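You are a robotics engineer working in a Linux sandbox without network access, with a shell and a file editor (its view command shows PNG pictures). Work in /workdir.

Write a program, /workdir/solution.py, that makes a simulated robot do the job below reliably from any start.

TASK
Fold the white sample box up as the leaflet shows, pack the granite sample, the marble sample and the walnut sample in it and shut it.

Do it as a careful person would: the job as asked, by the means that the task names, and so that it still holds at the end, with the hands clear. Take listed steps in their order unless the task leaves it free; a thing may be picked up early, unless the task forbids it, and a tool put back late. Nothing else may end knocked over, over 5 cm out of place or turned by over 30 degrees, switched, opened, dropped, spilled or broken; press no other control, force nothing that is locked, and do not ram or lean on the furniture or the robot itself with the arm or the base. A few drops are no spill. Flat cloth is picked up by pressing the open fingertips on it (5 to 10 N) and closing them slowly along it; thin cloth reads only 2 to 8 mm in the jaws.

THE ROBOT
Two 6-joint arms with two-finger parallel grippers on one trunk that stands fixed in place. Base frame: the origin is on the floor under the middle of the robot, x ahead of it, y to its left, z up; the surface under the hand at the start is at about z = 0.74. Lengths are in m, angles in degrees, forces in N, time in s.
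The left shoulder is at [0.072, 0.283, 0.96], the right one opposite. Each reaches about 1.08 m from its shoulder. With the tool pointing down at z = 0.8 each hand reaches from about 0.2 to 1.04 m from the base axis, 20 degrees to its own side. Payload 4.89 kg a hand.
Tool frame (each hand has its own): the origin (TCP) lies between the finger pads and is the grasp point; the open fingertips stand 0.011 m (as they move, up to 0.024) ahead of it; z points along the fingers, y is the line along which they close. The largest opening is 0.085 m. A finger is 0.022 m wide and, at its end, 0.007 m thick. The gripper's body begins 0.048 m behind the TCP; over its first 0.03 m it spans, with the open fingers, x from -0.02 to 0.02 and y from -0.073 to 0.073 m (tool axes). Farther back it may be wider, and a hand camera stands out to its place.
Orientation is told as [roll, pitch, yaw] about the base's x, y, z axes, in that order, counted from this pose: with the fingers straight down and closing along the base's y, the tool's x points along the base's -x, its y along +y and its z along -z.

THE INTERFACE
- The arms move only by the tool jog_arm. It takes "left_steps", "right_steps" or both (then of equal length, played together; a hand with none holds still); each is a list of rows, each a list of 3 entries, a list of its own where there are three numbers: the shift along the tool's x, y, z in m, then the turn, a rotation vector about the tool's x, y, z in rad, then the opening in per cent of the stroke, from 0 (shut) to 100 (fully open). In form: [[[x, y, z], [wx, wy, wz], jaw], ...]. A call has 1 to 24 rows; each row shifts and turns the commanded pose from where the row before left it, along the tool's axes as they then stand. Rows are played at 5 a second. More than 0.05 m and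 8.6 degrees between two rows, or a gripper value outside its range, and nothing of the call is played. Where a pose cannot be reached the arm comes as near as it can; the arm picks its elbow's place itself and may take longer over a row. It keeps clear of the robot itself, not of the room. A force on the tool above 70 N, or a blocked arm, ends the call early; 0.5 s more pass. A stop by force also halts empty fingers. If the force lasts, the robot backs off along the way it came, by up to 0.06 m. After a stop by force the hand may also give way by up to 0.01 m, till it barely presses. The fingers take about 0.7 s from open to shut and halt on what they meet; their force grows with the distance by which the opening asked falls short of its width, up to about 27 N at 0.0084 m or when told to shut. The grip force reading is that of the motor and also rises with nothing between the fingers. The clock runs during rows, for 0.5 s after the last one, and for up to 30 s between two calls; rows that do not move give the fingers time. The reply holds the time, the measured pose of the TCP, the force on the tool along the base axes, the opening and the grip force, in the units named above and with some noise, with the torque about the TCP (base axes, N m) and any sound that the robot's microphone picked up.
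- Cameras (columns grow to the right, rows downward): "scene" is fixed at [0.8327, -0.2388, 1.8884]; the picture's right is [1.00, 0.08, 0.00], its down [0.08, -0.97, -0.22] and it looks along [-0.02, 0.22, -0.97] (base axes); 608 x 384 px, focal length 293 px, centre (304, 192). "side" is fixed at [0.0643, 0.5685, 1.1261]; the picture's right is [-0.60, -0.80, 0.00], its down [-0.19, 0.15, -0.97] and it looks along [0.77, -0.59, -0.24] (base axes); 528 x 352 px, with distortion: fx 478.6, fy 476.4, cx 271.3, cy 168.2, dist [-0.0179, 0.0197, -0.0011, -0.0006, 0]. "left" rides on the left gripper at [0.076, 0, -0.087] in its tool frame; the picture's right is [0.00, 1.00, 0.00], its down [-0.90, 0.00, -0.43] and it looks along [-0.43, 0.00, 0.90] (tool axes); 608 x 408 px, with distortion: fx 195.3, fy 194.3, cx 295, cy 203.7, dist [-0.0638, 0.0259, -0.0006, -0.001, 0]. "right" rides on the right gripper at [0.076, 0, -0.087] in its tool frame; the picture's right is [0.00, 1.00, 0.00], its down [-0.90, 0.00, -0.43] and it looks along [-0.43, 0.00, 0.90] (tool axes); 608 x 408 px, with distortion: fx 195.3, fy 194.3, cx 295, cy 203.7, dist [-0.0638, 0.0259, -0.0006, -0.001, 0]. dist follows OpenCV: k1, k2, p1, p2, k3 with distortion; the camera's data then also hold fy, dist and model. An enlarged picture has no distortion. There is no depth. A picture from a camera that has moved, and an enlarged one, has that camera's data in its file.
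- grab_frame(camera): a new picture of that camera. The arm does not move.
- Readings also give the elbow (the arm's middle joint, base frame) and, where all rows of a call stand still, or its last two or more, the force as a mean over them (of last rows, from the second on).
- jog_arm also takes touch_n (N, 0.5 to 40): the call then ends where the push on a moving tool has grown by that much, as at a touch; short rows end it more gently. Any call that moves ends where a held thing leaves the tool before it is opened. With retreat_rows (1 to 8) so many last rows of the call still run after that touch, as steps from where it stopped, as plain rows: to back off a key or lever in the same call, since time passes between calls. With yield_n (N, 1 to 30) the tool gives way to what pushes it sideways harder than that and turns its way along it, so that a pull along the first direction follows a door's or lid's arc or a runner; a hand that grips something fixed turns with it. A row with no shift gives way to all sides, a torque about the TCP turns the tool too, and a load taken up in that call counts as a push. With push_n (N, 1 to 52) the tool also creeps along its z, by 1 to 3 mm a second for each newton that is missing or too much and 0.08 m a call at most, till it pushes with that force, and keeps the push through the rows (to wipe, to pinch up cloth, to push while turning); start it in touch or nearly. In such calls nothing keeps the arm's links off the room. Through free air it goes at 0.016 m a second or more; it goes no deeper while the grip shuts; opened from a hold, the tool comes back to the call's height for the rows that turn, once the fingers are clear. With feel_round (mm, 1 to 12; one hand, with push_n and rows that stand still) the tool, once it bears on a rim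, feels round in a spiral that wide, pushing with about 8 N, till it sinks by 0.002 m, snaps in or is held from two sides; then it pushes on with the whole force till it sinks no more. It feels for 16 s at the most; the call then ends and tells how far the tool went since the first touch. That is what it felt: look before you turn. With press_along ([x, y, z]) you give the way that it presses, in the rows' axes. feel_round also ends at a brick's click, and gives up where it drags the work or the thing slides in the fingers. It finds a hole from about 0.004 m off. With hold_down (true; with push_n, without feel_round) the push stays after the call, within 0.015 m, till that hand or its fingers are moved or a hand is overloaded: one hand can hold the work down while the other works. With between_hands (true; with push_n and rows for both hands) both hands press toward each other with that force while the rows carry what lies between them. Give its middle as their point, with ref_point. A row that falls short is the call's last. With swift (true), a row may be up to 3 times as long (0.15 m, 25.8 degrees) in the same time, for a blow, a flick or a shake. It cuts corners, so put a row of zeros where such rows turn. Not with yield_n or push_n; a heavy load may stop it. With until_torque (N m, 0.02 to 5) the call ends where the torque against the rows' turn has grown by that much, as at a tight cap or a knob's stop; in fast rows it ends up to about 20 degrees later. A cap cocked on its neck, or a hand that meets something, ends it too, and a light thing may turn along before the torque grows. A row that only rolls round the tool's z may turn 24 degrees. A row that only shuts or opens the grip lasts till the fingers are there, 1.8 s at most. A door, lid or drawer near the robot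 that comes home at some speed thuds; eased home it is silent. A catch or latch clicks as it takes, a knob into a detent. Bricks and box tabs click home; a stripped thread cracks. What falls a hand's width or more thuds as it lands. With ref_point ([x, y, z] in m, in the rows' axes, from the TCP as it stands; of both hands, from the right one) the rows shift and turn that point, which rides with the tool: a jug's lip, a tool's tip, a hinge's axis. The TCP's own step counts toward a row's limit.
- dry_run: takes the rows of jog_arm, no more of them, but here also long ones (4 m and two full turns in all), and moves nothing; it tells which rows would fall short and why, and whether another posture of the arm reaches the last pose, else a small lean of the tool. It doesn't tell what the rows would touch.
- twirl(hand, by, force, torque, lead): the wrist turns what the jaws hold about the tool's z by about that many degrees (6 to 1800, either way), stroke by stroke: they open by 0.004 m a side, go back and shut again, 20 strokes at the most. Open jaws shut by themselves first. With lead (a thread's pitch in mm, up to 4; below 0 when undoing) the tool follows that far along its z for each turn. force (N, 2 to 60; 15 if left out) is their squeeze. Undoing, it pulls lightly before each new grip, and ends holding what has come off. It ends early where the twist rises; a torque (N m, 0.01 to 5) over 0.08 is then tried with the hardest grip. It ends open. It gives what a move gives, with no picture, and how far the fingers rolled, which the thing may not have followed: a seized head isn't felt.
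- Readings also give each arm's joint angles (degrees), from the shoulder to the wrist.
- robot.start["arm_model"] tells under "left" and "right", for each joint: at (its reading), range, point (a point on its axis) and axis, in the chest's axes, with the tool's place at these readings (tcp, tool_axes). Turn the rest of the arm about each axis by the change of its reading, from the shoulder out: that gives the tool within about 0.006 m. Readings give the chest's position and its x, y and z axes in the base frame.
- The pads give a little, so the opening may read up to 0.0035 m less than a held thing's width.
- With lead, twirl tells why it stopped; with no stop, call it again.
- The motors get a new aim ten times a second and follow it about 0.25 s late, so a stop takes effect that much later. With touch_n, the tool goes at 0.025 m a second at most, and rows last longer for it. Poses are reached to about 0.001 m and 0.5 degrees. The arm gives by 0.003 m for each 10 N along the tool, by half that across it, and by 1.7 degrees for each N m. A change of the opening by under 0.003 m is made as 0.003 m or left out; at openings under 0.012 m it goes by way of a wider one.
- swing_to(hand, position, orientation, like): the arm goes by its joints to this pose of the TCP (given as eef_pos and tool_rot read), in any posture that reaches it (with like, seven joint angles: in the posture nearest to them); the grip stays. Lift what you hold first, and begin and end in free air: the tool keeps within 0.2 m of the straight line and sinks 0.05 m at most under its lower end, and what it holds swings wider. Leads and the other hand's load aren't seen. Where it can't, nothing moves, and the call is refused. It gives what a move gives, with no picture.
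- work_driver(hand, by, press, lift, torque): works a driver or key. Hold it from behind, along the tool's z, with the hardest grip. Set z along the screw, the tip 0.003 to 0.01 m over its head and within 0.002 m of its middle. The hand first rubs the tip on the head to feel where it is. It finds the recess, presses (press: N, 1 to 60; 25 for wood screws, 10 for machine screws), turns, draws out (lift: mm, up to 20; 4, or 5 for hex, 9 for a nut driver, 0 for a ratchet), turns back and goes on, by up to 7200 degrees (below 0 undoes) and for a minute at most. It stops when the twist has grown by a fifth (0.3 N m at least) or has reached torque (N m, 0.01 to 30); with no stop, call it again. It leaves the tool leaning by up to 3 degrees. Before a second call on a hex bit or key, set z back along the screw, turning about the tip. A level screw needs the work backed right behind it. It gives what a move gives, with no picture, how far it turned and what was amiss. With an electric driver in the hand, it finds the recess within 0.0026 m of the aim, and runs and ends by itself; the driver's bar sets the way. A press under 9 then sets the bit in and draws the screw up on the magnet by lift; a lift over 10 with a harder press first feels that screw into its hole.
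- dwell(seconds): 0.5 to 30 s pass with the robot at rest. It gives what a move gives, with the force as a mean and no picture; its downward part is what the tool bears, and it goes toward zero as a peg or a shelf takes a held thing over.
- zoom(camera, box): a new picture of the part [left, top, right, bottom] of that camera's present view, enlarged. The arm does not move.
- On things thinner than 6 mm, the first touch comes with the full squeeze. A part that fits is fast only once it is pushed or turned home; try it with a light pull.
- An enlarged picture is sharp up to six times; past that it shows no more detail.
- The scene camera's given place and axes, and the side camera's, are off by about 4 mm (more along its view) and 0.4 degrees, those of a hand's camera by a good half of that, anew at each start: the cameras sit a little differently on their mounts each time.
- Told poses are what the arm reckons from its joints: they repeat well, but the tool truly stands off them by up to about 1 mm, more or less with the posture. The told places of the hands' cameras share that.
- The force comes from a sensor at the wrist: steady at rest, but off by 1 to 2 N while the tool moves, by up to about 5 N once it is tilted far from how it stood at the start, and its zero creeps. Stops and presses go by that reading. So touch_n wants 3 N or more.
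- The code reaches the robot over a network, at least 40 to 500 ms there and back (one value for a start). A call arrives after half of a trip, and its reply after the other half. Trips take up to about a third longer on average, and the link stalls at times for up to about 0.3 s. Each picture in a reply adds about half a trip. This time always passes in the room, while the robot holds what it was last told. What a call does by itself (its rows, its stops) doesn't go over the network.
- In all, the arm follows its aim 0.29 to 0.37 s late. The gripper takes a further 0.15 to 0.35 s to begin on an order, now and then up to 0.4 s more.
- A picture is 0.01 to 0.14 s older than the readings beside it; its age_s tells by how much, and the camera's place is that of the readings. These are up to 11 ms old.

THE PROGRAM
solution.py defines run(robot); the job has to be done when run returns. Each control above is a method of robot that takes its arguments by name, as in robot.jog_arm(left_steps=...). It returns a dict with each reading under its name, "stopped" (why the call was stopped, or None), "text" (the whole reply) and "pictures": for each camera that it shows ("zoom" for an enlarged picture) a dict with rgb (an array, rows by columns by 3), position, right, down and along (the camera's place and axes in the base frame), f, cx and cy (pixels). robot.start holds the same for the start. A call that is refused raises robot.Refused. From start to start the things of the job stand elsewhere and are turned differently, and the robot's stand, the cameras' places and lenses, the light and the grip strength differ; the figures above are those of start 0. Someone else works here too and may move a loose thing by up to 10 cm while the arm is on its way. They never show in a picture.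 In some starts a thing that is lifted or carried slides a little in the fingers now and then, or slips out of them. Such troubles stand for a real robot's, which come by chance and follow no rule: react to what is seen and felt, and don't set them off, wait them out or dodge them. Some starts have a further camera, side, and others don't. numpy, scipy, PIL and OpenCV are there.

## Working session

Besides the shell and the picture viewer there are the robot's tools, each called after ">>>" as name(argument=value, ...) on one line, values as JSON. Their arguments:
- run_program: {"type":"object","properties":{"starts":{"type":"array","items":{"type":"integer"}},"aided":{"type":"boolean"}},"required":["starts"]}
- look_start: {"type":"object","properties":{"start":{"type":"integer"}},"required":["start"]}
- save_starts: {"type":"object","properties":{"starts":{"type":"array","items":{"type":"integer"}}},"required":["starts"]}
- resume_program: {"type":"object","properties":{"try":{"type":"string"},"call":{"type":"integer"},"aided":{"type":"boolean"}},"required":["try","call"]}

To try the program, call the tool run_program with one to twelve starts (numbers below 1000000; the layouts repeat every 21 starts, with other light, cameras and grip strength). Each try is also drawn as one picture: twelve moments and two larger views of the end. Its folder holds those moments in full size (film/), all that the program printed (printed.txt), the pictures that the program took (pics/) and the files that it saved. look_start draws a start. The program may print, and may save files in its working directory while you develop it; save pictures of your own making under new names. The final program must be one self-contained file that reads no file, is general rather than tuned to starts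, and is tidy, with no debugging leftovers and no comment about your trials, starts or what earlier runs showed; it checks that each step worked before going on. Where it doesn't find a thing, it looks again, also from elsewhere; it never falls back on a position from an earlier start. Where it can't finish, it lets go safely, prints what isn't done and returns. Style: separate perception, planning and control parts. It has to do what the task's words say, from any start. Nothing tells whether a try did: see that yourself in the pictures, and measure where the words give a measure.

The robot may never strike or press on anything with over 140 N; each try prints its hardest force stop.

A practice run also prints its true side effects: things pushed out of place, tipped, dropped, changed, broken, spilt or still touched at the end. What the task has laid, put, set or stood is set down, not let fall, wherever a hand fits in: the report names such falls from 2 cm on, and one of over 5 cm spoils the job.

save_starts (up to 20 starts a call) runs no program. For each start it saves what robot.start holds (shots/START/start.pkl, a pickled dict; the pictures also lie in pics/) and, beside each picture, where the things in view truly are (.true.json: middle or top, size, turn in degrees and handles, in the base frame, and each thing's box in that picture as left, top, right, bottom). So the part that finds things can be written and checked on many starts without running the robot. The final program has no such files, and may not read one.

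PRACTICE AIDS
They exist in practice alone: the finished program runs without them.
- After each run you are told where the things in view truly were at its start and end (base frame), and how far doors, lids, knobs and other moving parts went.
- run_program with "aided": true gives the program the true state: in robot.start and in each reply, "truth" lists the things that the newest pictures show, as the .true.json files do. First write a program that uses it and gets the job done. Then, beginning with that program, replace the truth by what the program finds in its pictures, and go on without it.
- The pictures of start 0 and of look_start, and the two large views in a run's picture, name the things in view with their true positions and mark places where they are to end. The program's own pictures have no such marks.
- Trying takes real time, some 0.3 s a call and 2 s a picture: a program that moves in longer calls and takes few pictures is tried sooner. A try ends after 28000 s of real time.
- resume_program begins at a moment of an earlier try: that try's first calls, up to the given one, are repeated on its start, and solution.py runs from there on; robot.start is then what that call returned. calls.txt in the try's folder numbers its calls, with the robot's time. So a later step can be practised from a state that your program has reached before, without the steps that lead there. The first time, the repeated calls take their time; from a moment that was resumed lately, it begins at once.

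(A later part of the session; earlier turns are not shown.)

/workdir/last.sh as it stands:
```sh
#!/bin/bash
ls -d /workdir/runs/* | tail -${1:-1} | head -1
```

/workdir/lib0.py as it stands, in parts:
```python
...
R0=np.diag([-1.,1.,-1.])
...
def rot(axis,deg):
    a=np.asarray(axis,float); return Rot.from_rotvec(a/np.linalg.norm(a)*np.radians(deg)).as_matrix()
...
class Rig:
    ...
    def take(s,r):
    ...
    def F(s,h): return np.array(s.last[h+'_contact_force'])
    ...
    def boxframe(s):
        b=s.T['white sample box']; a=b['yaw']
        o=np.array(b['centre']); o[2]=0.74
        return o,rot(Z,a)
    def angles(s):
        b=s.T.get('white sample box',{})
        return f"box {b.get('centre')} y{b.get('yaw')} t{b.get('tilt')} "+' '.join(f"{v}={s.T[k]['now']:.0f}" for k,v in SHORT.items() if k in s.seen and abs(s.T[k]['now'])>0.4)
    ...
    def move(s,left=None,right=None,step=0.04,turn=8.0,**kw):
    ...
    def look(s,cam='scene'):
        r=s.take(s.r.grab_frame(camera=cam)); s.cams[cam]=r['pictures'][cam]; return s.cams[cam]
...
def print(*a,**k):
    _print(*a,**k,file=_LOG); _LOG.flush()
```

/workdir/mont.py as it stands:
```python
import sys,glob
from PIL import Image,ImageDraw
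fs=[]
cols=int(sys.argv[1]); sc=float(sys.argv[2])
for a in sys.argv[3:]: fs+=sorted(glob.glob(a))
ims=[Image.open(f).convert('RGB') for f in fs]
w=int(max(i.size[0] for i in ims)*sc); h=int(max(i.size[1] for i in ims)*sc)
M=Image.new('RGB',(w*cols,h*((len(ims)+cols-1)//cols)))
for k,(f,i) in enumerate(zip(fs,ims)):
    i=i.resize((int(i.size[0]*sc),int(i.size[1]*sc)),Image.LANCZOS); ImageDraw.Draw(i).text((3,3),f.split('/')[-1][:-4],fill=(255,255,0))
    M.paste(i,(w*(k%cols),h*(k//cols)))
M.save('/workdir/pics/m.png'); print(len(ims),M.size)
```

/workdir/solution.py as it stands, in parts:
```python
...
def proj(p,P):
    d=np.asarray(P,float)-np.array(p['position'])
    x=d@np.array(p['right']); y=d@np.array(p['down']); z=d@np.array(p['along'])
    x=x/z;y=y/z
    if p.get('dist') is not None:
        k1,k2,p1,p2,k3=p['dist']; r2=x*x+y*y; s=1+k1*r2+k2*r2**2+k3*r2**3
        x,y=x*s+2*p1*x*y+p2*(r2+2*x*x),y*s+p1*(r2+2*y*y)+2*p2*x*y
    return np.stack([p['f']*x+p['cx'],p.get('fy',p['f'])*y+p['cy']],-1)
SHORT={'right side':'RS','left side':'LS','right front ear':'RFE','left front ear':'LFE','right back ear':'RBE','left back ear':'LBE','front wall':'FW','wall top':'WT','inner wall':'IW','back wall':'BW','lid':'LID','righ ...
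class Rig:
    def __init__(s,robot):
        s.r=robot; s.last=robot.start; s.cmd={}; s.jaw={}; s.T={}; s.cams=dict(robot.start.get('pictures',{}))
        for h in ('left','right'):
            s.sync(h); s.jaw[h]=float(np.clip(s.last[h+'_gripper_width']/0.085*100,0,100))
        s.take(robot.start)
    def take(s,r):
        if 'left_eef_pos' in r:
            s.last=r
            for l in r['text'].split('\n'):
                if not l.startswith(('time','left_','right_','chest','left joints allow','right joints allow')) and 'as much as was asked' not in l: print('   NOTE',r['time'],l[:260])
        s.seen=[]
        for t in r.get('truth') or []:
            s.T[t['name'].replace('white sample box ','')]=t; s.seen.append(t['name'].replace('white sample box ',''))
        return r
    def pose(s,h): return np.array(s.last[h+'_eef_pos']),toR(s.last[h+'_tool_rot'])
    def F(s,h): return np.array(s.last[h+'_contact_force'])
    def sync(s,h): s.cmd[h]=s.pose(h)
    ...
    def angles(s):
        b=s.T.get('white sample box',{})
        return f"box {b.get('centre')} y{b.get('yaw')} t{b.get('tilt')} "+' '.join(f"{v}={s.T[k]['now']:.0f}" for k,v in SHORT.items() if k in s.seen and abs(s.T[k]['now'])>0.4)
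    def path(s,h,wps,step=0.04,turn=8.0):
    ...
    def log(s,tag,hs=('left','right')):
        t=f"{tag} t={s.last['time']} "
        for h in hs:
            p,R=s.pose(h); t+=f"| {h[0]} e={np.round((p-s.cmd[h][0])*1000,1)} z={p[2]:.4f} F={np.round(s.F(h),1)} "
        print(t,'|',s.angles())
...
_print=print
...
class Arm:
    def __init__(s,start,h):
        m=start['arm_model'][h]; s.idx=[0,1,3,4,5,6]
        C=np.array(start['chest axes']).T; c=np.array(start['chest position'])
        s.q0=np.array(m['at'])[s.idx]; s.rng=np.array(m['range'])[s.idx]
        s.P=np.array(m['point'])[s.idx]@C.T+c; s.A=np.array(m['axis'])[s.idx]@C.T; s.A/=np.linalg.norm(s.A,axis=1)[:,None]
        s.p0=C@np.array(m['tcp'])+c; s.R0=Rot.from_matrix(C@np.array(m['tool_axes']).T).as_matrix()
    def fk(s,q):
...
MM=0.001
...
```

```bash
cd /workdir; cut -c1-290 $(./last.sh)/log.txt;  python3 mont.py 3 0.8 "$(./last.sh)/pics/*zoom.png"
```

```text
drag t=8.4 | r e=[ 1.8 -0.5  3.7] z=0.7524 F=[ 3.9 -0.2  7.8]  | box [0.698, -0.202, 0.741] y177.0 t0 
   NOTE 9.6 stopped in row 3 (right hand): the held thing left the tool; the commanded pose is now the measured one
away t=9.6 | r e=[0. 0. 0.] z=0.8061 F=[ 0.6  0.2 -0.4]  | box [0.697, -0.202, 0.742] y177.0 t0 
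away t=12.3 | r e=[-0.1  0.2  0.1] z=1.0001 F=[ 0.5 -0.1  0.3]  | box [0.697, -0.202, 0.742] y177.0 t0 
pre t=15.5 | l e=[-0.2 -0.7  0.2] z=0.9160 F=[ 0.1 -0.3 -0.5]  | box [0.697, -0.202, 0.742] y177.0 t0 
pre t=18.7 | l e=[-0.1 -0.  -0.3] z=0.7412 F=[ 0.4  2.1 -2.5]  | box [0.697, -0.202, 0.742] y177.0 t0 
pinch t=22.5 | l e=[ 0.8 -0.2 -0.3] z=0.7412 F=[-0.7  1.9 -3.2]  | box [0.697, -0.202, 0.742] y177.0 t0 
a t=25.7 | l e=[-0.4 -0.   0.5] z=0.7708 F=[-1.5  0.2 -1.3]  | box [0.697, -0.202, 0.743] y177.0 t1 RS=58 LS=1
open t=28.0 | l e=[-0.6  0.2  0.2] z=0.7705 F=[-1.3  0.4 -1.3]  | box [0.708, -0.204, 0.742] y177.0 t0 RS=27 LS=1
off t=29.1 | l e=[-0.   0.3 -0.9] z=0.8223 F=[-0.9  0.  -1.8]  | box [0.708, -0.204, 0.742] y177.0 t0 RS=27 LS=1
hold t=35.6 | l e=[-0.4  0.2  0.2] z=0.8234 F=[-0.7 -0.1 -1.4] | r e=[ 0.  -0.2 11. ] z=0.7637 F=[-6.8  2.3 28.8]  | box [0.708, -0.204, 0.741] y177.0 t0 RS=27 LS=1
top60 43.9 F [ 6.9 -1.1  1.2] 54.4 [0.709, -0.204, 0.741] 177.0
   back 46.6 F [-0.4  0.8  0. ] 27.5 [0.709, -0.204, 0.741] 177.0
top90 50.5 F [5.2 1.1 1.8] 85.8 [0.71, -0.204, 0.741] 176.0
   back 54.2 F [-0.5  1.4  0.5] 43.4 [0.71, -0.204, 0.741] 176.0
top120 58.7 F [3.9 1.3 4.1] 111.8 [0.71, -0.204, 0.741] 176.0
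   back 63.0 F [-0.5  0.9  0.2] 58.2 [0.71, -0.204, 0.741] 176.0
top120 67.0 F [4.3 1.3 2.9] 112.4 [0.71, -0.204, 0.741] 176.0
held 97.5 F [3.3 1.7 2.6] 112.6 [0.71, -0.204, 0.741] 176.0
   back 101.2 F [-1.7  1.4 -0.1] 66.3 [0.71, -0.204, 0.741] 176.0
top150 105.9 F [ 3.7 -0.2  8.2] 138.2 [0.71, -0.204, 0.741] 176.0
   back 110.4 F [-1.1  1.1 -0.1] 75.5 [0.71, -0.204, 0.741] 176.0
top165 115.3 F [ 6.7 -1.4 13.8] 146.5 [0.711, -0.204, 0.741] 176.0
   back 120.0 F [-1.1  0.6 -0.2] 82.1 [0.711, -0.204, 0.741] 176.0
top180 125.1 F [ 4.5 -1.5 18.2] 159.5 [0.711, -0.204, 0.741] 176.0
   back 130.0 F [-0.6  1.6  0. ] 89.1 [0.711, -0.204, 0.741] 176.0
top180 135.1 F [ 4.3  0.3 17.3] 159.3 [0.711, -0.204, 0.741] 176.0
held 165.7 F [ 3.6  0.7 17.2] 159.4 [0.711, -0.205, 0.741] 176.0
   back 170.7 F [-0.7  1.1 -0.3] 95.5 [0.711, -0.205, 0.741] 176.0
dwell 201.2 F [-0.6  1.2 -0.2] 95.5 [0.711, -0.205, 0.741] 176.0
dwell 231.8 F [-0.6  1.3 -0.2] 95.5 [0.711, -0.205, 0.741] 176.0
2 (1266, 283)
```

View /workdir/pics/m.png

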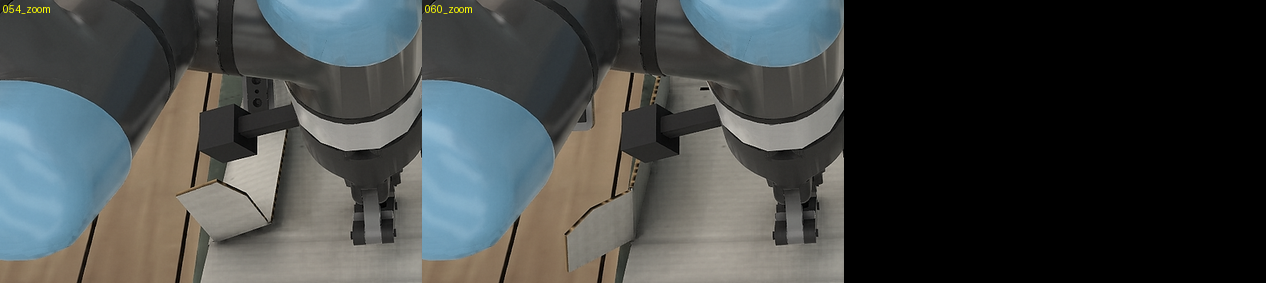

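```bash
cd /workdir
cat runs/010_start9/calls.txt | sed -n 17,24p; cat > e2.py <<'E'
def run(robot):
    g=Rig(robot); g.look('side'); g.jaw={'left':0,'right':0}
    o,B=g.boxframe(); W=lambda u,v,z:o+B@np.array([u,v,z])/1000
    D=B@rot(Z,180)@R0
    RP=rot(B@X,25)@D
    def push(a,r=33):
        t=np.radians(a); c=np.array([96.5+r*np.cos(t)+1.5*np.sin(t),-30,1.5+r*np.sin(t)-1.5*np.cos(t)])
        if a<90: c=np.array([96.5+43*np.cos(t)+1.5*np.sin(t),-30,min(c[2],1.5+43*np.sin(t)-8)])
        return (W(*c)-RP@np.array([-0.011,0,0.0243])+Z*0.002,RP,0)
    def L(t): print(t,g.last['time'],'F',np.round(B.T@g.F('left'),1),g.angles())
    for top,hold in ((110,0),(110,5),(110,10),(110,30),(110,60),(110,120),(110,180),(130,0),(130,60)):
        cur=g.T['right side']['now']
        A=list(np.arange(max(cur-10,20),top,8))+[top]
        g.move(left=[push(a) for a in A]+[push(top)]*2)
        while hold>0: g.take(robot.dwell(seconds=min(30,hold))); hold-=30
        L(f'top{top}')
        g.move(left=[push(a) for a in np.arange(top,max(cur-10,20),-8)]+[push(max(cur-20,20))]*3); L('   back')
    for i in range(4): g.take(robot.dwell(seconds=30))
    L('dwell')
E
cat lib0.py kin.py box.py e2.py > solution.py
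```

```text
17 34.1 s jog_arm
18 35.6 s jog_arm
19 35.7 s grab_frame
20 39.9 s jog_arm
21 41.0 s jog_arm
22 43.9 s jog_arm
23 46.6 s jog_arm
24 50.5 s jog_arm
```

>>> resume_program(try="runs/010_start9", call=21, aided=true)

```text
start 9: the program ran to its end; ended at 694 s after 40 calls; force stops 0; side effects: sample box is still touched; picture: runs/011_start9/film.png
truly, at the start (base frame, m): white sample box middle [0.778, -0.201, 0.741], turned 178.0 degrees; granite sample middle [0.66, 0.168, 0.75], turned -73.0 degrees; white sample box inside top [0.778, -0.202, 0.743], turned 178.0 degrees; marble sample middle [0.778, 0.126, 0.75], turned 118.0 degrees; walnut sample middle [0.931, 0.078, 0.75], turned 153.0 degrees; white sample box right back ear middle [0.655, -0.318, 0.741], turned to 0.0 degrees (shut 90.0, open 0.0); white sample box right side middle [0.66, -0.196, 0.741], turned to 0.0 degrees (shut 90.0, open 0.0); white sample box back wall middle [0.773, -0.324, 0.741], turned to -0.0 degrees (shut 90.0, open 0.0); white sample box right lid wing middle [0.659, -0.44, 0.741], turned to 0.0 degrees (shut 90.0, open 0.0); white sample box right front ear middle [0.665, -0.071, 0.741], turned to 0.0 degrees (shut 90.0, open 0.0); white sample box lid middle [0.768, -0.442, 0.741], turned to 0.0 degrees (shut 90.0, open 0.0); white sample box front wall middle [0.783, -0.078, 0.741], turned to -0.0 degrees (shut 90.0, open 0.0); white sample box wall top middle [0.784, -0.053, 0.741], turned to 0.0 degrees (shut 90.0, open 0.0); white sample box left back ear middle [0.89, -0.328, 0.741], turned to 0.0 degrees (shut 90.0, open 0.0); white sample box left side middle [0.896, -0.206, 0.741], turned to 0.0 degrees (shut 90.0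, open 0.0); white sample box inner wall middle [0.785, -0.028, 0.741], turned to 0.0 degrees (shut 90.0, open 0.0)
truly, at the end (base frame, m): white sample box middle [0.712, -0.204, 0.741], turned 176.0 degrees; granite sample middle [0.66, 0.168, 0.75], turned -73.0 degrees; white sample box inside top [0.712, -0.206, 0.743], turned 176.0 degrees; marble sample middle [0.778, 0.126, 0.75], turned 118.0 degrees; walnut sample middle [0.931, 0.078, 0.75], turned 153.0 degrees; white sample box back wall middle [0.703, -0.327, 0.741], turned to 0.0 degrees (shut 90.0, open 0.0); white sample box right side middle [0.608, -0.197, 0.762], turned to 69.7 degrees (shut 90.0, open 0.0); white sample box right front ear middle [0.618, -0.072, 0.762], turned to -0.0 degrees (shut 90.0, open 0.0); white sample box left back ear middle [0.821, -0.335, 0.742], turned to 0.1 degrees (shut 90.0, open 0.0); white sample box right back ear middle [0.599, -0.319, 0.762], turned to 0.0 degrees (shut 90.0, open 0.0); white sample box left side middle [0.83, -0.213, 0.742], turned to 0.5 degrees (shut 90.0, open 0.0); white sample box lid middle [0.694, -0.445, 0.741], turned to -0.0 degrees (shut 90.0, open 0.0); white sample box front wall middle [0.721, -0.082, 0.741], turned to -0.0 degrees (shut 90.0, open 0.0); white sample box wall top middle [0.723, -0.057, 0.741], turned to -0.0 degrees (shut 90.0, open 0.0); white sample box left lid wing middle [0.803, -0.456, 0.742], turned to 0.3 degrees (shut 90.0, open 0.0); white sample box inner wall middle [0.725, -0.032, 0.741], turned to 0.0 degrees (shut 90.0, open 0.0)
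truly, parts that move: white sample box right back ear turns from 90 (shut) to 0 (open) degrees: 0 at the start, 0 to 0 on the way, 0 at the end; white sample box right side turns from 90 (shut) to 0 (open) degrees: 0 at the start, 0 to 118 on the way, 69.7 at the end; white sample box back wall turns from 90 (shut) to 0 (open) degrees: -0 at the start, -0 to 0.1 on the way, 0 at the end; white sample box right lid wing turns from 90 (shut) to 0 (open) degrees: 0 at the start, 0 to 0 on the way, 0 at the end; white sample box right front ear turns from 90 (shut) to 0 (open) degrees: 0 at the start, 0 to 0 on the way, -0 at the end; white sample box lid turns from 90 (shut) to 0 (open) degrees: 0 at the start, 0 to 0 on the way, -0 at the end; white sample box front wall turns from 90 (shut) to 0 (open) degrees: -0 at the start, -0 to -0 on the way, -0 at the end; white sample box wall top turns from 90 (shut) to 0 (open) degrees: 0 at the start, 0 to 0 on the way, -0 at the end
```

```bash
cd /workdir; cut -c1-200 $(./last.sh)/log.txt
```

```text
top110 44.9 F [5.3 2.1 2.5] box [0.71, -0.204, 0.741] y176.0 t0 RS=101 LS=1
   back 48.6 F [-0.1  1.1  0.3] box [0.71, -0.204, 0.741] y176.0 t0 RS=52 LS=1
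top110 57.2 F [3.6 1.8 2.2] box [0.71, -0.204, 0.741] y176.0 t0 RS=101 LS=1
   back 60.3 F [-0.5  1.1 -0.1] box [0.71, -0.204, 0.741] y176.0 t0 RS=58 LS=1
top110 73.8 F [4.  2.5 2.4] box [0.71, -0.204, 0.741] y176.0 t0 RS=102 LS=1
   back 76.7 F [-0.5  1.1  0.3] box [0.71, -0.204, 0.741] y176.0 t0 RS=60 LS=1
top110 110.2 F [3.9 1.8 2. ] box [0.711, -0.204, 0.741] y176.0 t0 RS=101 LS=1
   back 113.1 F [-0.9  0.9  0. ] box [0.711, -0.204, 0.741] y176.0 t0 RS=60 LS=1
top110 177.1 F [3.3 1.9 2.3] box [0.711, -0.204, 0.741] y176.0 t0 RS=100 LS=1
   back 180.0 F [-0.7  1.3  0.1] box [0.711, -0.204, 0.741] y176.0 t0 RS=60 LS=1
top110 305.2 F [2.7 1.2 2. ] box [0.712, -0.204, 0.741] y176.0 t0 RS=100 LS=1
   back 308.1 F [-1.   1.6  0.3] box [0.712, -0.204, 0.741] y176.0 t0 RS=60 LS=1
top110 494.5 F [3.7 1.4 2.5] box [0.712, -0.205, 0.741] y176.0 t0 RS=100 LS=1
   back 497.4 F [0.1 1.4 0.3] box [0.712, -0.205, 0.741] y176.0 t0 RS=60 LS=1
top130 500.9 F [3.7 3.4 4.8] box [0.712, -0.205, 0.741] y176.0 t0 RS=118 LS=1
   back 504.4 F [-0.6  1.4  0.3] box [0.712, -0.205, 0.741] y176.0 t0 RS=64 LS=1
top130 568.8 F [2.9 1.7 5. ] box [0.712, -0.204, 0.741] y176.0 t0 RS=118 LS=1
   back 572.1 F [-1.7  1.2  0.1] box [0.712, -0.204, 0.741] y176.0 t0 RS=70 LS=1
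dwell 694.3 F [-1.5  1.   0.6] box [0.712, -0.204, 0.741] y176.0 t0 RS=70 LS=0
```

```bash
cd /workdir
cat > lib1.py <<'E'
import numpy as np, json, math, time
from scipy.spatial.transform import Rotation as Rot
from PIL import Image
np.set_printoptions(precision=4,suppress=True,linewidth=200)
_LOG=open('log.txt','w'); _print=print
def print(*a,**k):
    _print(*a,**k,file=_LOG); _LOG.flush()
R0=np.diag([-1.,1.,-1.]); X,Y,Z=np.eye(3); MM=0.001; TIP=0.0243
inv=np.linalg.inv
def toR(rpy): return Rot.from_euler('xyz',rpy,degrees=True).as_matrix()@R0
def toRPY(R): return Rot.from_matrix(R@R0.T).as_euler('xyz',degrees=True)
def rot(axis,deg):
    a=np.asarray(axis,float); return Rot.from_rotvec(a/np.linalg.norm(a)*np.radians(deg)).as_matrix()
def T4(R=np.eye(3),p=np.zeros(3)):
    T=np.eye(4); T[:3,:3]=R; T[:3,3]=p; return T
def tr(x=0,y=0,z=0): return T4(p=np.array([x,y,z])*MM)
def about(p,axis,deg):
    R=rot(axis,deg); return T4(R,np.asarray(p)-R@p)
def flat(x,y,yaw,z=0.74): return T4(rot(Z,yaw),[x,y,z])
def ap(T,p): return np.asarray(p,float)@T[:3,:3].T+T[:3,3]
def proj(p,P):
    d=np.asarray(P,float)-np.array(p['position'])
    x=d@np.array(p['right']); y=d@np.array(p['down']); z=d@np.array(p['along'])
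    x=x/z;y=y/z
    if p.get('dist') is not None:
        k1,k2,p1,p2,k3=p['dist']; r2=x*x+y*y; s=1+k1*r2+k2*r2**2+k3*r2**3
        x,y=x*s+2*p1*x*y+p2*(r2+2*x*x),y*s+p1*(r2+2*y*y)+2*p2*x*y
    return np.stack([p['f']*x+p['cx'],p.get('fy',p['f'])*y+p['cy']],-1)
SHORT={'right side':'RS','left side':'LS','right front ear':'RFE','left front ear':'LFE','right back ear':'RBE','left back ear':'LBE','front wall':'FW','wall top':'WT','inner wall':'IW','back wall':'BW','lid':'LID','right lid wing':'RW','left lid wing':'LW','lid flap':'FL'}
HINGES={'RS':('base',(96.5,0),(1,0)),'LS':('base',(-96.5,0),(-1,0)),
 'RFE':('RS',(119,-98),(0,-1)),'LFE':('LS',(-119,-98),(0,-1)),'RBE':('RS',(119,98.3),(0,1)),'LBE':('LS',(-119,98.3),(0,1)),
 'FW':('base',(0,-101.6),(0,-1)),'WT':('FW',(0,-144.6),(0,-1)),'IW':('WT',(0,-151.4),(0,-1)),
 'BW':('base',(0,101.6),(0,1)),'LID':('BW',(0,144.7),(0,1)),'FL':('LID',(0,337.7),(0,1)),'RW':('LID',(92,241),(1,0)),'LW':('LID',(-92,241),(-1,0))}
def panel(name,ang):
    if name=='base': return np.eye(4)
    par,c,d=HINGES[name]
    return panel(par,ang)@about(np.array([c[0],c[1],1.5])*MM,np.cross([d[0],d[1],0],Z),ang.get(name,0))
def pinch(name,ang,along,gap,flip=1,lean=0):
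    par,c,d=HINGES[name]; d=np.array([d[0],d[1],0.]); e=np.abs(np.cross(d,Z))
    tip=(np.array([c[0],c[1],1.5])+d*gap+e*along)*MM
    x=flip*e; z=-d; R=np.stack([x,np.cross(z,x),z],1)@rot(Y,lean)
    return panel(name,ang)@T4(R,tip-R@Z*TIP)
def down(yaw=0): return rot(Z,yaw)@R0
def tool(p,R,off=(0,0,24.3)): return T4(R,(np.asarray(p,float)-R@np.array(off,float))*MM)
class Arm:
    def __init__(s,start,h):
        m=start['arm_model'][h]; s.idx=[0,1,3,4,5,6]
        C=np.array(start['chest axes']).T; c=np.array(start['chest position'])
        s.q0=np.array(m['at'])[s.idx]; s.rng=np.array(m['range'])[s.idx]
        s.P=np.array(m['point'])[s.idx]@C.T+c; s.A=np.array(m['axis'])[s.idx]@C.T; s.A/=np.linalg.norm(s.A,axis=1)[:,None]
        s.p0=C@np.array(m['tcp'])+c; s.R0=Rot.from_matrix(C@np.array(m['tool_axes']).T).as_matrix()
    def fk(s,q):
        R=np.eye(3); t=np.zeros(3); P=[]; A=[]
        Rs=Rot.from_rotvec(s.A*np.radians(q-s.q0)[:,None]).as_matrix()
        for i in range(6):
            P.append(R@s.P[i]+t); A.append(R@s.A[i])
            t=t+R@(s.P[i]-Rs[i]@s.P[i]); R=R@Rs[i]
        return R@s.p0+t,R@s.R0,np.array(P),np.array(A)
    def ik(s,T,q,it=40):
        q=np.array(q,float); p,R=T[:3,3],T[:3,:3]
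        for _ in range(it):
            p1,R1,P,A=s.fk(q)
            e=np.r_[p-p1,0.3*Rot.from_matrix(R@R1.T).as_rotvec()]
            if np.linalg.norm(e)<1e-4: break
            J=np.vstack([np.cross(A,p1-P).T,0.3*A.T])
            d=np.degrees(np.linalg.solve(J.T@J+1e-4*np.eye(6),J.T@e)); d*=min(1,20/np.abs(d).max())
            q=np.clip(q+d,s.rng[:,0],s.rng[:,1])
        return q,np.linalg.norm(e)
class Rig:
    def __init__(s,robot):
        s.r=robot; s.last=robot.start; s.cmd={}; s.jaw={}; s.T={}; s.cams=dict(robot.start.get('pictures',{}))
        for h in ('left','right'):
            s.sync(h); w=s.last[h+'_gripper_width']; s.jaw[h]=0. if w<0.012 and s.last[h+'_grip_force']>8 else float(np.clip(w/0.085*100,0,100))
        s.take(robot.start)
    def take(s,r):
        if 'left_eef_pos' in r:
            s.last=r
            for l in r['text'].split('\n'):
                if not l.startswith(('time','left_','right_','chest','left joints allow','right joints allow')) and 'as much as was asked' not in l: print('   NOTE',r['time'],l[:200])
        for t in r.get('truth') or []:
            n=t['name'].replace('white sample box ',''); s.T[SHORT.get(n,n)]=t
        return r
    def pose(s,h): return T4(toR(s.last[h+'_tool_rot']),s.last[h+'_eef_pos'])
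    def F(s,h): return np.array(s.last[h+'_contact_force'])
    def sync(s,h): s.cmd[h]=s.pose(h)
    def box(s):
        s.look('scene'); b=s.T['white sample box']
        return flat(b['centre'][0],b['centre'][1],b['yaw'])
    def ang(s): return {k:s.T[k]['now'] for k in HINGES if k in s.T}
    def angles(s):
        b=s.T.get('white sample box',{})
        return f"{b.get('centre')} y{b.get('yaw')} t{b.get('tilt')} "+' '.join(f"{k}={v:.0f}" for k,v in s.ang().items() if abs(v)>1.9)
    def path(s,h,wps,step,turn):
        T=s.cmd[h]; out=[]; j=s.jaw[h]
        if isinstance(wps,np.ndarray): wps=[wps]
        for w in wps:
            if isinstance(w,tuple): w,j=w
            rv=Rot.from_matrix(T[:3,:3].T@w[:3,:3]).as_rotvec(); d=w[:3,3]-T[:3,3]
            n=max(1,math.ceil(np.linalg.norm(d)/step-1e-6),math.ceil(np.degrees(np.linalg.norm(rv))/turn-1e-6))
            for i in range(1,n+1): out.append((T4(T[:3,:3]@Rot.from_rotvec(rv*i/n).as_matrix(),T[:3,3]+d*i/n),j))
            T=w
        return out
    def move(s,left=None,right=None,step=0.04,turn=8.0,**kw):
        P={h:s.path(h,w,step,turn) for h,w in (('left',left),('right',right)) if w is not None}
        n=max(len(v) for v in P.values())
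        for v in P.values(): v+=[v[-1]]*(n-len(v))
        for a in range(0,n,24):
            args={}
            for h,v in P.items():
                T=s.cmd[h]; rows=[]
                for Q,j in v[a:a+24]:
                    D=inv(T)@Q; rows.append([D[:3,3].tolist(),Rot.from_matrix(D[:3,:3]).as_rotvec().tolist(),float(j)]); T=Q; s.jaw[h]=j
                s.cmd[h]=T; args[h+'_steps']=rows
            r=s.take(s.r.jog_arm(**args,**kw))
            if r['stopped'] or 'push_n' in kw:
                for h in P: s.sync(h)
                if r['stopped']: break
        return r
    def go(s,h,w,**kw): return s.move(**{h:w},**kw)
    def grip(s,h,j): return s.go(h,[(s.cmd[h],j)]*2)
    def press(s,h,T,n=20):
        s.go(h,[tr(z=40)@T,tr(z=8)@T]); s.go(h,tr(z=-12)@T,step=0.003,touch_n=5)
        s.go(h,tr(z=-n/2.2)@s.cmd[h],step=0.004)
    def dwell(s,t): return s.take(s.r.dwell(seconds=t))
    def look(s,cam='scene'):
        r=s.take(s.r.grab_frame(camera=cam)); s.cams[cam]=r['pictures'][cam]; return s.cams[cam]
    def zoom(s,cam,P,size):
        if cam not in s.cams or cam in('left','right'): s.look(cam)
        c=s.cams[cam]; u,v=proj(c,P); d=np.linalg.norm(np.array(P)-c['position']); w=size/d*c['f']/2
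        H,W=c['rgb'].shape[:2]; hh=w*H/W
        u=np.clip(u,w,W-w); v=np.clip(v,hh,H-hh)
        r=s.take(s.r.zoom(camera=cam,box=[int(max(0,u-w)),int(max(0,v-hh)),int(min(W,u+w)),int(min(H,v+hh))])); return r['pictures']['zoom']
    def log(s,tag,hs='lr'):
        t=f"{tag} t={s.last['time']} "
        for h in ('left','right'):
            if h[0] in hs:
                e=(s.pose(h)[:3,3]-s.cmd[h][:3,3])*1000
                t+=f"|{h[0]} e={np.round(e,0)} F={np.round(s.F(h),1)} w={s.last[h+'_gripper_width']*1000:.1f} "
        print(t,'|',s.angles())
E
cat > st.py <<'E'
EDGE=0.60
PARK={'left':T4(down(0),[0.45,0.35,1.05]),'right':T4(down(0),[0.45,-0.55,1.05])}
def drag(g,B,xy):
    T=B@tool([0,70,3],down(180),(0,0,11))
    g.go('right',[(tr(z=100)@T,100)]); g.press('right',T,9)
    d=np.array([xy[0]-B[0,3],xy[1]-B[1,3],0])
    g.go('right',T4(p=d)@g.cmd['right'],step=0.012); g.log('drag','r')
    g.go('right',tr(z=120)@g.cmd['right'])
def side(g,B,n,top=148,gap=21):
    P=lambda a,gap=gap:B@pinch(n,{n:a},78,gap,1)
    g.go('right',[(tr(x=-60)@P(90,150),55),P(45,130),P(0,70)])
    g.go('right',P(0),step=0.02); g.grip('right',0); g.log('pinch','r')
    g.go('right',[P(a) for a in range(6,91,6)]); g.log('90','r')
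    g.go('right',[P(a) for a in range(96,131,6)]); g.log('126','r')
    g.go('right',[P(a) for a in np.linspace(130,top,5)]); g.log('top','r'); g.zoom('scene',ap(B,[0,0.05,0.02]),0.5)
    g.dwell(12); g.log('held','r')
    g.go('right',[P(a) for a in np.linspace(top,88,10)]); g.log('back','r')
    return pinch(n,{n:88},78,gap,1)
def turn(g,G,n,A,Bp):
    sg=1 if n=='RS' else -1
    up=lambda k:tr(z=30*k)@about(np.array([sg*96.5,0,1.5])*MM,Y*sg,10*k)
    A=np.array(A);Bp=np.array(Bp)
    g.go('right',[flat(*A)@up(k)@G for k in (.25,.5,.75,1)]); g.log('lift','r')
    g.go('right',[flat(*(A+(Bp-A)*k))@up(1)@G for k in np.linspace(0,1,37)[1:]]); g.log('turned','r')
    g.go('right',[flat(*Bp)@up(k)@G for k in (.75,.5,.25,.1,0)]); g.log('down','r')
    g.grip('right',35); g.go('right',tr(z=100)@g.cmd['right']); g.log('free','r')
def xyyaw(B): return [B[0,3],B[1,3],np.degrees(np.arctan2(B[1,0],B[0,0]))%360]
def sides(g):
    g.move(left=PARK['left'])
    B=g.box(); drag(g,B,(0.675,-0.30)); B=g.box(); g.log('dragged','r')
    G=side(g,B,'RS'); turn(g,G,'RS',xyyaw(B),[0.68,-0.42,0])
    g.go('right',T4(down(-90),[0.55,-0.45,1.0])); B=g.box(); g.log('seen','r')
    G=side(g,B,'LS'); a=xyyaw(B); a[2]=(a[2]+180)%360-180; turn(g,G,'LS',a,[0.66,-0.22,180])
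    g.go('right',T4(down(0),[0.5,-0.5,1.0])); B=g.box(); g.log('seen','r'); g.zoom('scene',ap(B,[0,0.05,0.02]),0.6)
E
cat > e1.py <<'E'
def run(robot):
    g=Rig(robot); sides(g)
E
cat lib1.py st.py e1.py > solution.py
```

```text
(no output)
```

>>> run_program(starts=[9], aided=true)

```text
start 9: the program ran to its end; ended at 110 s after 46 calls; force stops 2, the hardest at 87 N; side effects: none; picture: runs/012_start9/film.png
truly, at the start (base frame, m): white sample box middle [0.778, -0.201, 0.741], turned 178.0 degrees; granite sample middle [0.66, 0.168, 0.75], turned -73.0 degrees; white sample box inside top [0.778, -0.202, 0.743], turned 178.0 degrees; marble sample middle [0.778, 0.126, 0.75], turned 118.0 degrees; walnut sample middle [0.931, 0.078, 0.75], turned 153.0 degrees; white sample box right back ear middle [0.655, -0.318, 0.741], turned to 0.0 degrees (shut 90.0, open 0.0); white sample box right side middle [0.66, -0.196, 0.741], turned to 0.0 degrees (shut 90.0, open 0.0); white sample box back wall middle [0.773, -0.324, 0.741], turned to -0.0 degrees (shut 90.0, open 0.0); white sample box right lid wing middle [0.659, -0.44, 0.741], turned to 0.0 degrees (shut 90.0, open 0.0); white sample box right front ear middle [0.665, -0.071, 0.741], turned to 0.0 degrees (shut 90.0, open 0.0); white sample box lid middle [0.768, -0.442, 0.741], turned to 0.0 degrees (shut 90.0, open 0.0); white sample box front wall middle [0.783, -0.078, 0.741], turned to -0.0 degrees (shut 90.0, open 0.0); white sample box wall top middle [0.784, -0.053, 0.741], turned to 0.0 degrees (shut 90.0, open 0.0); white sample box left back ear middle [0.89, -0.328, 0.741], turned to 0.0 degrees (shut 90.0, open 0.0); white sample box left side middle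 [0.896, -0.206, 0.741], turned to 0.0 degrees (shut 90.0, open 0.0); white sample box inner wall middle [0.785, -0.028, 0.741], turned to 0.0 degrees (shut 90.0, open 0.0)
truly, at the end (base frame, m): white sample box middle [0.716, -0.283, 0.741], turned 180.0 degrees; granite sample middle [0.66, 0.168, 0.75], turned -73.0 degrees; white sample box inside top [0.716, -0.285, 0.743], turned 180.0 degrees; marble sample middle [0.778, 0.126, 0.75], turned 118.0 degrees; walnut sample middle [0.931, 0.078, 0.75], turned 153.0 degrees; leaflet middle [1.12, -0.305, 0.873], turned -78.0 degrees; white sample box left side middle [0.834, -0.284, 0.742], turned to 0.1 degrees (shut 90.0, open 0.0); white sample box left front ear middle [0.834, -0.159, 0.742], turned to 0.0 degrees (shut 90.0, open 0.0); white sample box left back ear middle [0.833, -0.406, 0.742], turned to 0.3 degrees (shut 90.0, open 0.0); white sample box front wall middle [0.716, -0.16, 0.742], turned to 0.1 degrees (shut 90.0, open 0.0); white sample box back wall middle [0.715, -0.406, 0.742], turned to 0.0 degrees (shut 90.0, open 0.0); white sample box wall top middle [0.716, -0.135, 0.742], turned to -0.0 degrees (shut 90.0, open 0.0); white sample box inner wall middle [0.717, -0.111, 0.742], turned to -0.0 degrees (shut 90.0, open 0.0); white sample box left lid wing middle [0.823, -0.528, 0.742], turned to 0.0 degrees (shut 90.0, open 0.0); white sample box lid middle [0.714, -0.524, 0.741], turned to -0.0 degrees (shut 90.0, open 0.0); white sample box right side middle [0.597, -0.282, 0.742], turned to 0.2 degrees (shut 90.0, open 0.0)
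truly, parts that move: white sample box right back ear turns from 90 (shut) to 0 (open) degrees: 0 at the start, 0 to 0.5 on the way, 0.5 at the end; white sample box right side turns from 90 (shut) to 0 (open) degrees: 0 at the start, 0 to 0.2 on the way, 0.2 at the end; white sample box back wall turns from 90 (shut) to 0 (open) degrees: -0 at the start, -0 to -0 on the way, 0 at the end; white sample box right lid wing turns from 90 (shut) to 0 (open) degrees: 0 at the start, 0 to 0 on the way, 0 at the end; white sample box right front ear turns from 90 (shut) to 0 (open) degrees: 0 at the start, 0 to 0 on the way, 0 at the end; white sample box lid turns from 90 (shut) to 0 (open) degrees: 0 at the start, 0 to 0 on the way, -0 at the end; white sample box front wall turns from 90 (shut) to 0 (open) degrees: -0 at the start, -0 to 0.1 on the way, 0.1 at the end; white sample box wall top turns from 90 (shut) to 0 (open) degrees: 0 at the start, 0 to 0 on the way, -0 at the end
```

```bash
cd /workdir; cut -c1-200 $(./last.sh)/log.txt;  python3 mont.py 3 0.8 "$(./last.sh)/pics/*zoom.png"
```

```text
drag t=10.9 |r e=[1. 1. 4.] F=[2.5 2.1 6.6] w=86.0  | [0.688, -0.28, 0.741] y179.0 t0 
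dragged t=12.2 |r e=[-0.  0.  0.] F=[ 0.4 -0.2 -0.2] w=85.1  | [0.687, -0.28, 0.742] y179.0 t0 
   NOTE 16.8 right hand out of reach, approached as far as the arm can: row 19 (row 19: the arm would meet the robot's body; short by 0.01 m and 4.0 degrees)
pinch t=20.0 |r e=[-27.   1.  68.] F=[-2.4 -1.8  1.1] w=0.0  | [0.687, -0.28, 0.742] y179.0 t0 
90 t=23.7 |r e=[-9.  1. 27.] F=[ 0.9  1.5 -1.1] w=0.0  | [0.687, -0.28, 0.742] y179.0 t0 
126 t=25.8 |r e=[-21.   2.  12.] F=[-0.3  2.5 -1.6] w=0.0  | [0.687, -0.28, 0.742] y179.0 t0 
   NOTE 27.3 stops so far: 1, the hardest at 87 N
   NOTE 27.3 stopped in row 5 (right hand): the force on the tool passed its limit at 87 N (the readings are from after the stop); the commanded pose is now the measured one
top t=27.3 |r e=[0. 0. 0.] F=[-0.5  3.5 -0.8] w=0.0  | [0.688, -0.28, 0.742] y179.0 t0 
   NOTE 40.0 stops so far: 1, the hardest at 87 N
held t=40.0 |r e=[ 1. -1.  1.] F=[0.1 3.4 4.3] w=0.0  | [0.69, -0.281, 0.741] y179.0 t0 
   NOTE 43.3 stops so far: 1, the hardest at 87 N
back t=43.3 |r e=[-1. -1.  1.] F=[ 0.8  0.1 -0.1] w=0.0  | [0.715, -0.283, 0.742] y180.0 t0 
   NOTE 44.8 stops so far: 1, the hardest at 87 N
lift t=44.8 |r e=[ 0. -1.  1.] F=[ 0.1 -0.3  0. ] w=0.0  | [0.715, -0.283, 0.742] y180.0 t0 
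   NOTE 50.3 stops so far: 1, the hardest at 87 N
   NOTE 53.4 stops so far: 1, the hardest at 87 N
turned t=53.4 |r e=[ 0. -1. -9.] F=[ 0.6  0.7 -0.3] w=0.0  | [0.715, -0.283, 0.742] y180.0 t0 
   NOTE 55.1 stops so far: 1, the hardest at 87 N
down t=55.1 |r e=[-0. -1. -8.] F=[0.9 0.2 0.2] w=0.0  | [0.715, -0.283, 0.742] y180.0 t0 
   NOTE 56.6 stops so far: 1, the hardest at 87 N
   NOTE 57.9 stops so far: 1, the hardest at 87 N
free t=57.9 |r e=[ 4. -1. -8.] F=[ 0.5  0.2 -0.4] w=29.9  | [0.715, -0.283, 0.742] y180.0 t0 
   NOTE 60.1 stops so far: 1, the hardest at 87 N
seen t=60.1 |r e=[ 9. -2.  2.] F=[ 0.6  0.4 -0.1] w=29.9  | [0.715, -0.283, 0.742] y180.0 t0 
   NOTE 65.8 stops so far: 1, the hardest at 87 N
   NOTE 67.2 right hand out of reach, approached as far as the arm can: row 3 (row 3: the arm is stretched; short by 0.024 m and 6.0 degrees)
   NOTE 67.2 stops so far: 1, the hardest at 87 N
   NOTE 68.5 stops so far: 1, the hardest at 87 N
   NOTE 70.2 stops so far: 1, the hardest at 87 N
pinch t=70.2 |r e=[-34.  -0.  84.] F=[ 0.8  1.1 -0.5] w=0.0  | [0.715, -0.283, 0.742] y180.0 t0 
   NOTE 73.9 stops so far: 1, the hardest at 87 N
90 t=73.9 |r e=[-48.  -1.  19.] F=[-3.1 -1.7  1.2] w=0.0  | [0.715, -0.283, 0.742] y180.0 t0 
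   NOTE 75.9 stops so far: 2, the hardest at 87 N
   NOTE 75.9 stopped in row 6 (right hand): the force on the tool passed its limit at 87 N (the readings are from after the stop); the commanded pose is now the measured one
126 t=75.9 |r e=[0. 0. 0.] F=[-6.7 -2.4  5.4] w=0.0  | [0.714, -0.283, 0.741] y180.0 t0 
   NOTE 78.6 stops so far: 2, the hardest at 87 N
top t=78.6 |r e=[1. 1. 2.] F=[-2.9 -2.1  1. ] w=0.0  | [0.716, -0.283, 0.741] y180.0 t0 
   NOTE 91.3 stops so far: 2, the hardest at 87 N
held t=91.3 |r e=[1. 1. 2.] F=[-2.8 -1.9  0.9] w=0.0  | [0.716, -0.283, 0.741] y180.0 t0 
   NOTE 94.0 stops so far: 2, the hardest at 87 N
back t=94.0 |r e=[0. 1. 3.] F=[-0.2 -0.2 -0.2] w=0.0  | [0.716, -0.283, 0.741] y180.0 t0 
   NOTE 95.5 stops so far: 2, the hardest at 87 N
lift t=95.5 |r e=[-1.  1.  4.] F=[ 0.5  0.3 -0.3] w=0.0  | [0.716, -0.283, 0.741] y180.0 t0 
   NOTE 100.4 right hand out of reach, approached as far as the arm can: row 21 (row 21: joint 6 at its end (1 is at the shoulder); short by 0.009 m and 4.0 degrees)
   NOTE 100.4 stops so far: 2, the hardest at 87 N
   NOTE 101.3 right hand out of reach, approached as far as the arm can: row 1 (row 1: joint 6 at its end (1 is at the shoulder); short by 0.009 m and 5.0 degrees)
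   NOTE 101.3 stops so far: 2, the hardest at 87 N
   NOTE 102.2 right hand out of reach, approached as far as the arm can: row 1 (row 1: joint 6 at its end (1 is at the shoulder); short by 0.009 m and 5.0 degrees)
   NOTE 102.2 stops so far: 2, the hardest at 87 N
turned t=102.2 |r e=[-16. 156.   1.] F=[-0.6 -0.2  0.5] w=0.0  | [0.716, -0.283, 0.741] y180.0 t0 
   NOTE 103.3 right hand out of reach, approached as far as the arm can: row 2 (row 2: joint 6 at its end (1 is at the shoulder); short by 0.008 m and 3.0 degrees)
   NOTE 103.3 stops so far: 2, the hardest at 87 N
down t=103.3 |r e=[ -7. 157.  24.] F=[-0.1 -0.1  0.3] w=0.0  | [0.716, -0.283, 0.741] y180.0 t0 
   NOTE 105.2 stops so far: 2, the hardest at 87 N
   NOTE 106.5 stops so far: 2, the hardest at 87 N
free t=106.5 |r e=[-14. 171.  22.] F=[-0.5 -0.7  0.1] w=29.9  | [0.716, -0.283, 0.741] y180.0 t0 
   NOTE 109.4 right hand out of reach, approached as far as the arm can: row 10 (row 10: joint 3 at its end (1 is at the shoulder); short by 0.024 m and 6.0 degrees)
   NOTE 109.4 stops so far: 2, the hardest at 87 N
seen t=109.4 |r e=[425. 221.  30.] F=[-0.1 -0.3  0.4] w=29.9  | [0.716, -0.283, 0.741] y180.0 t0 
3 (1458, 307)
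```

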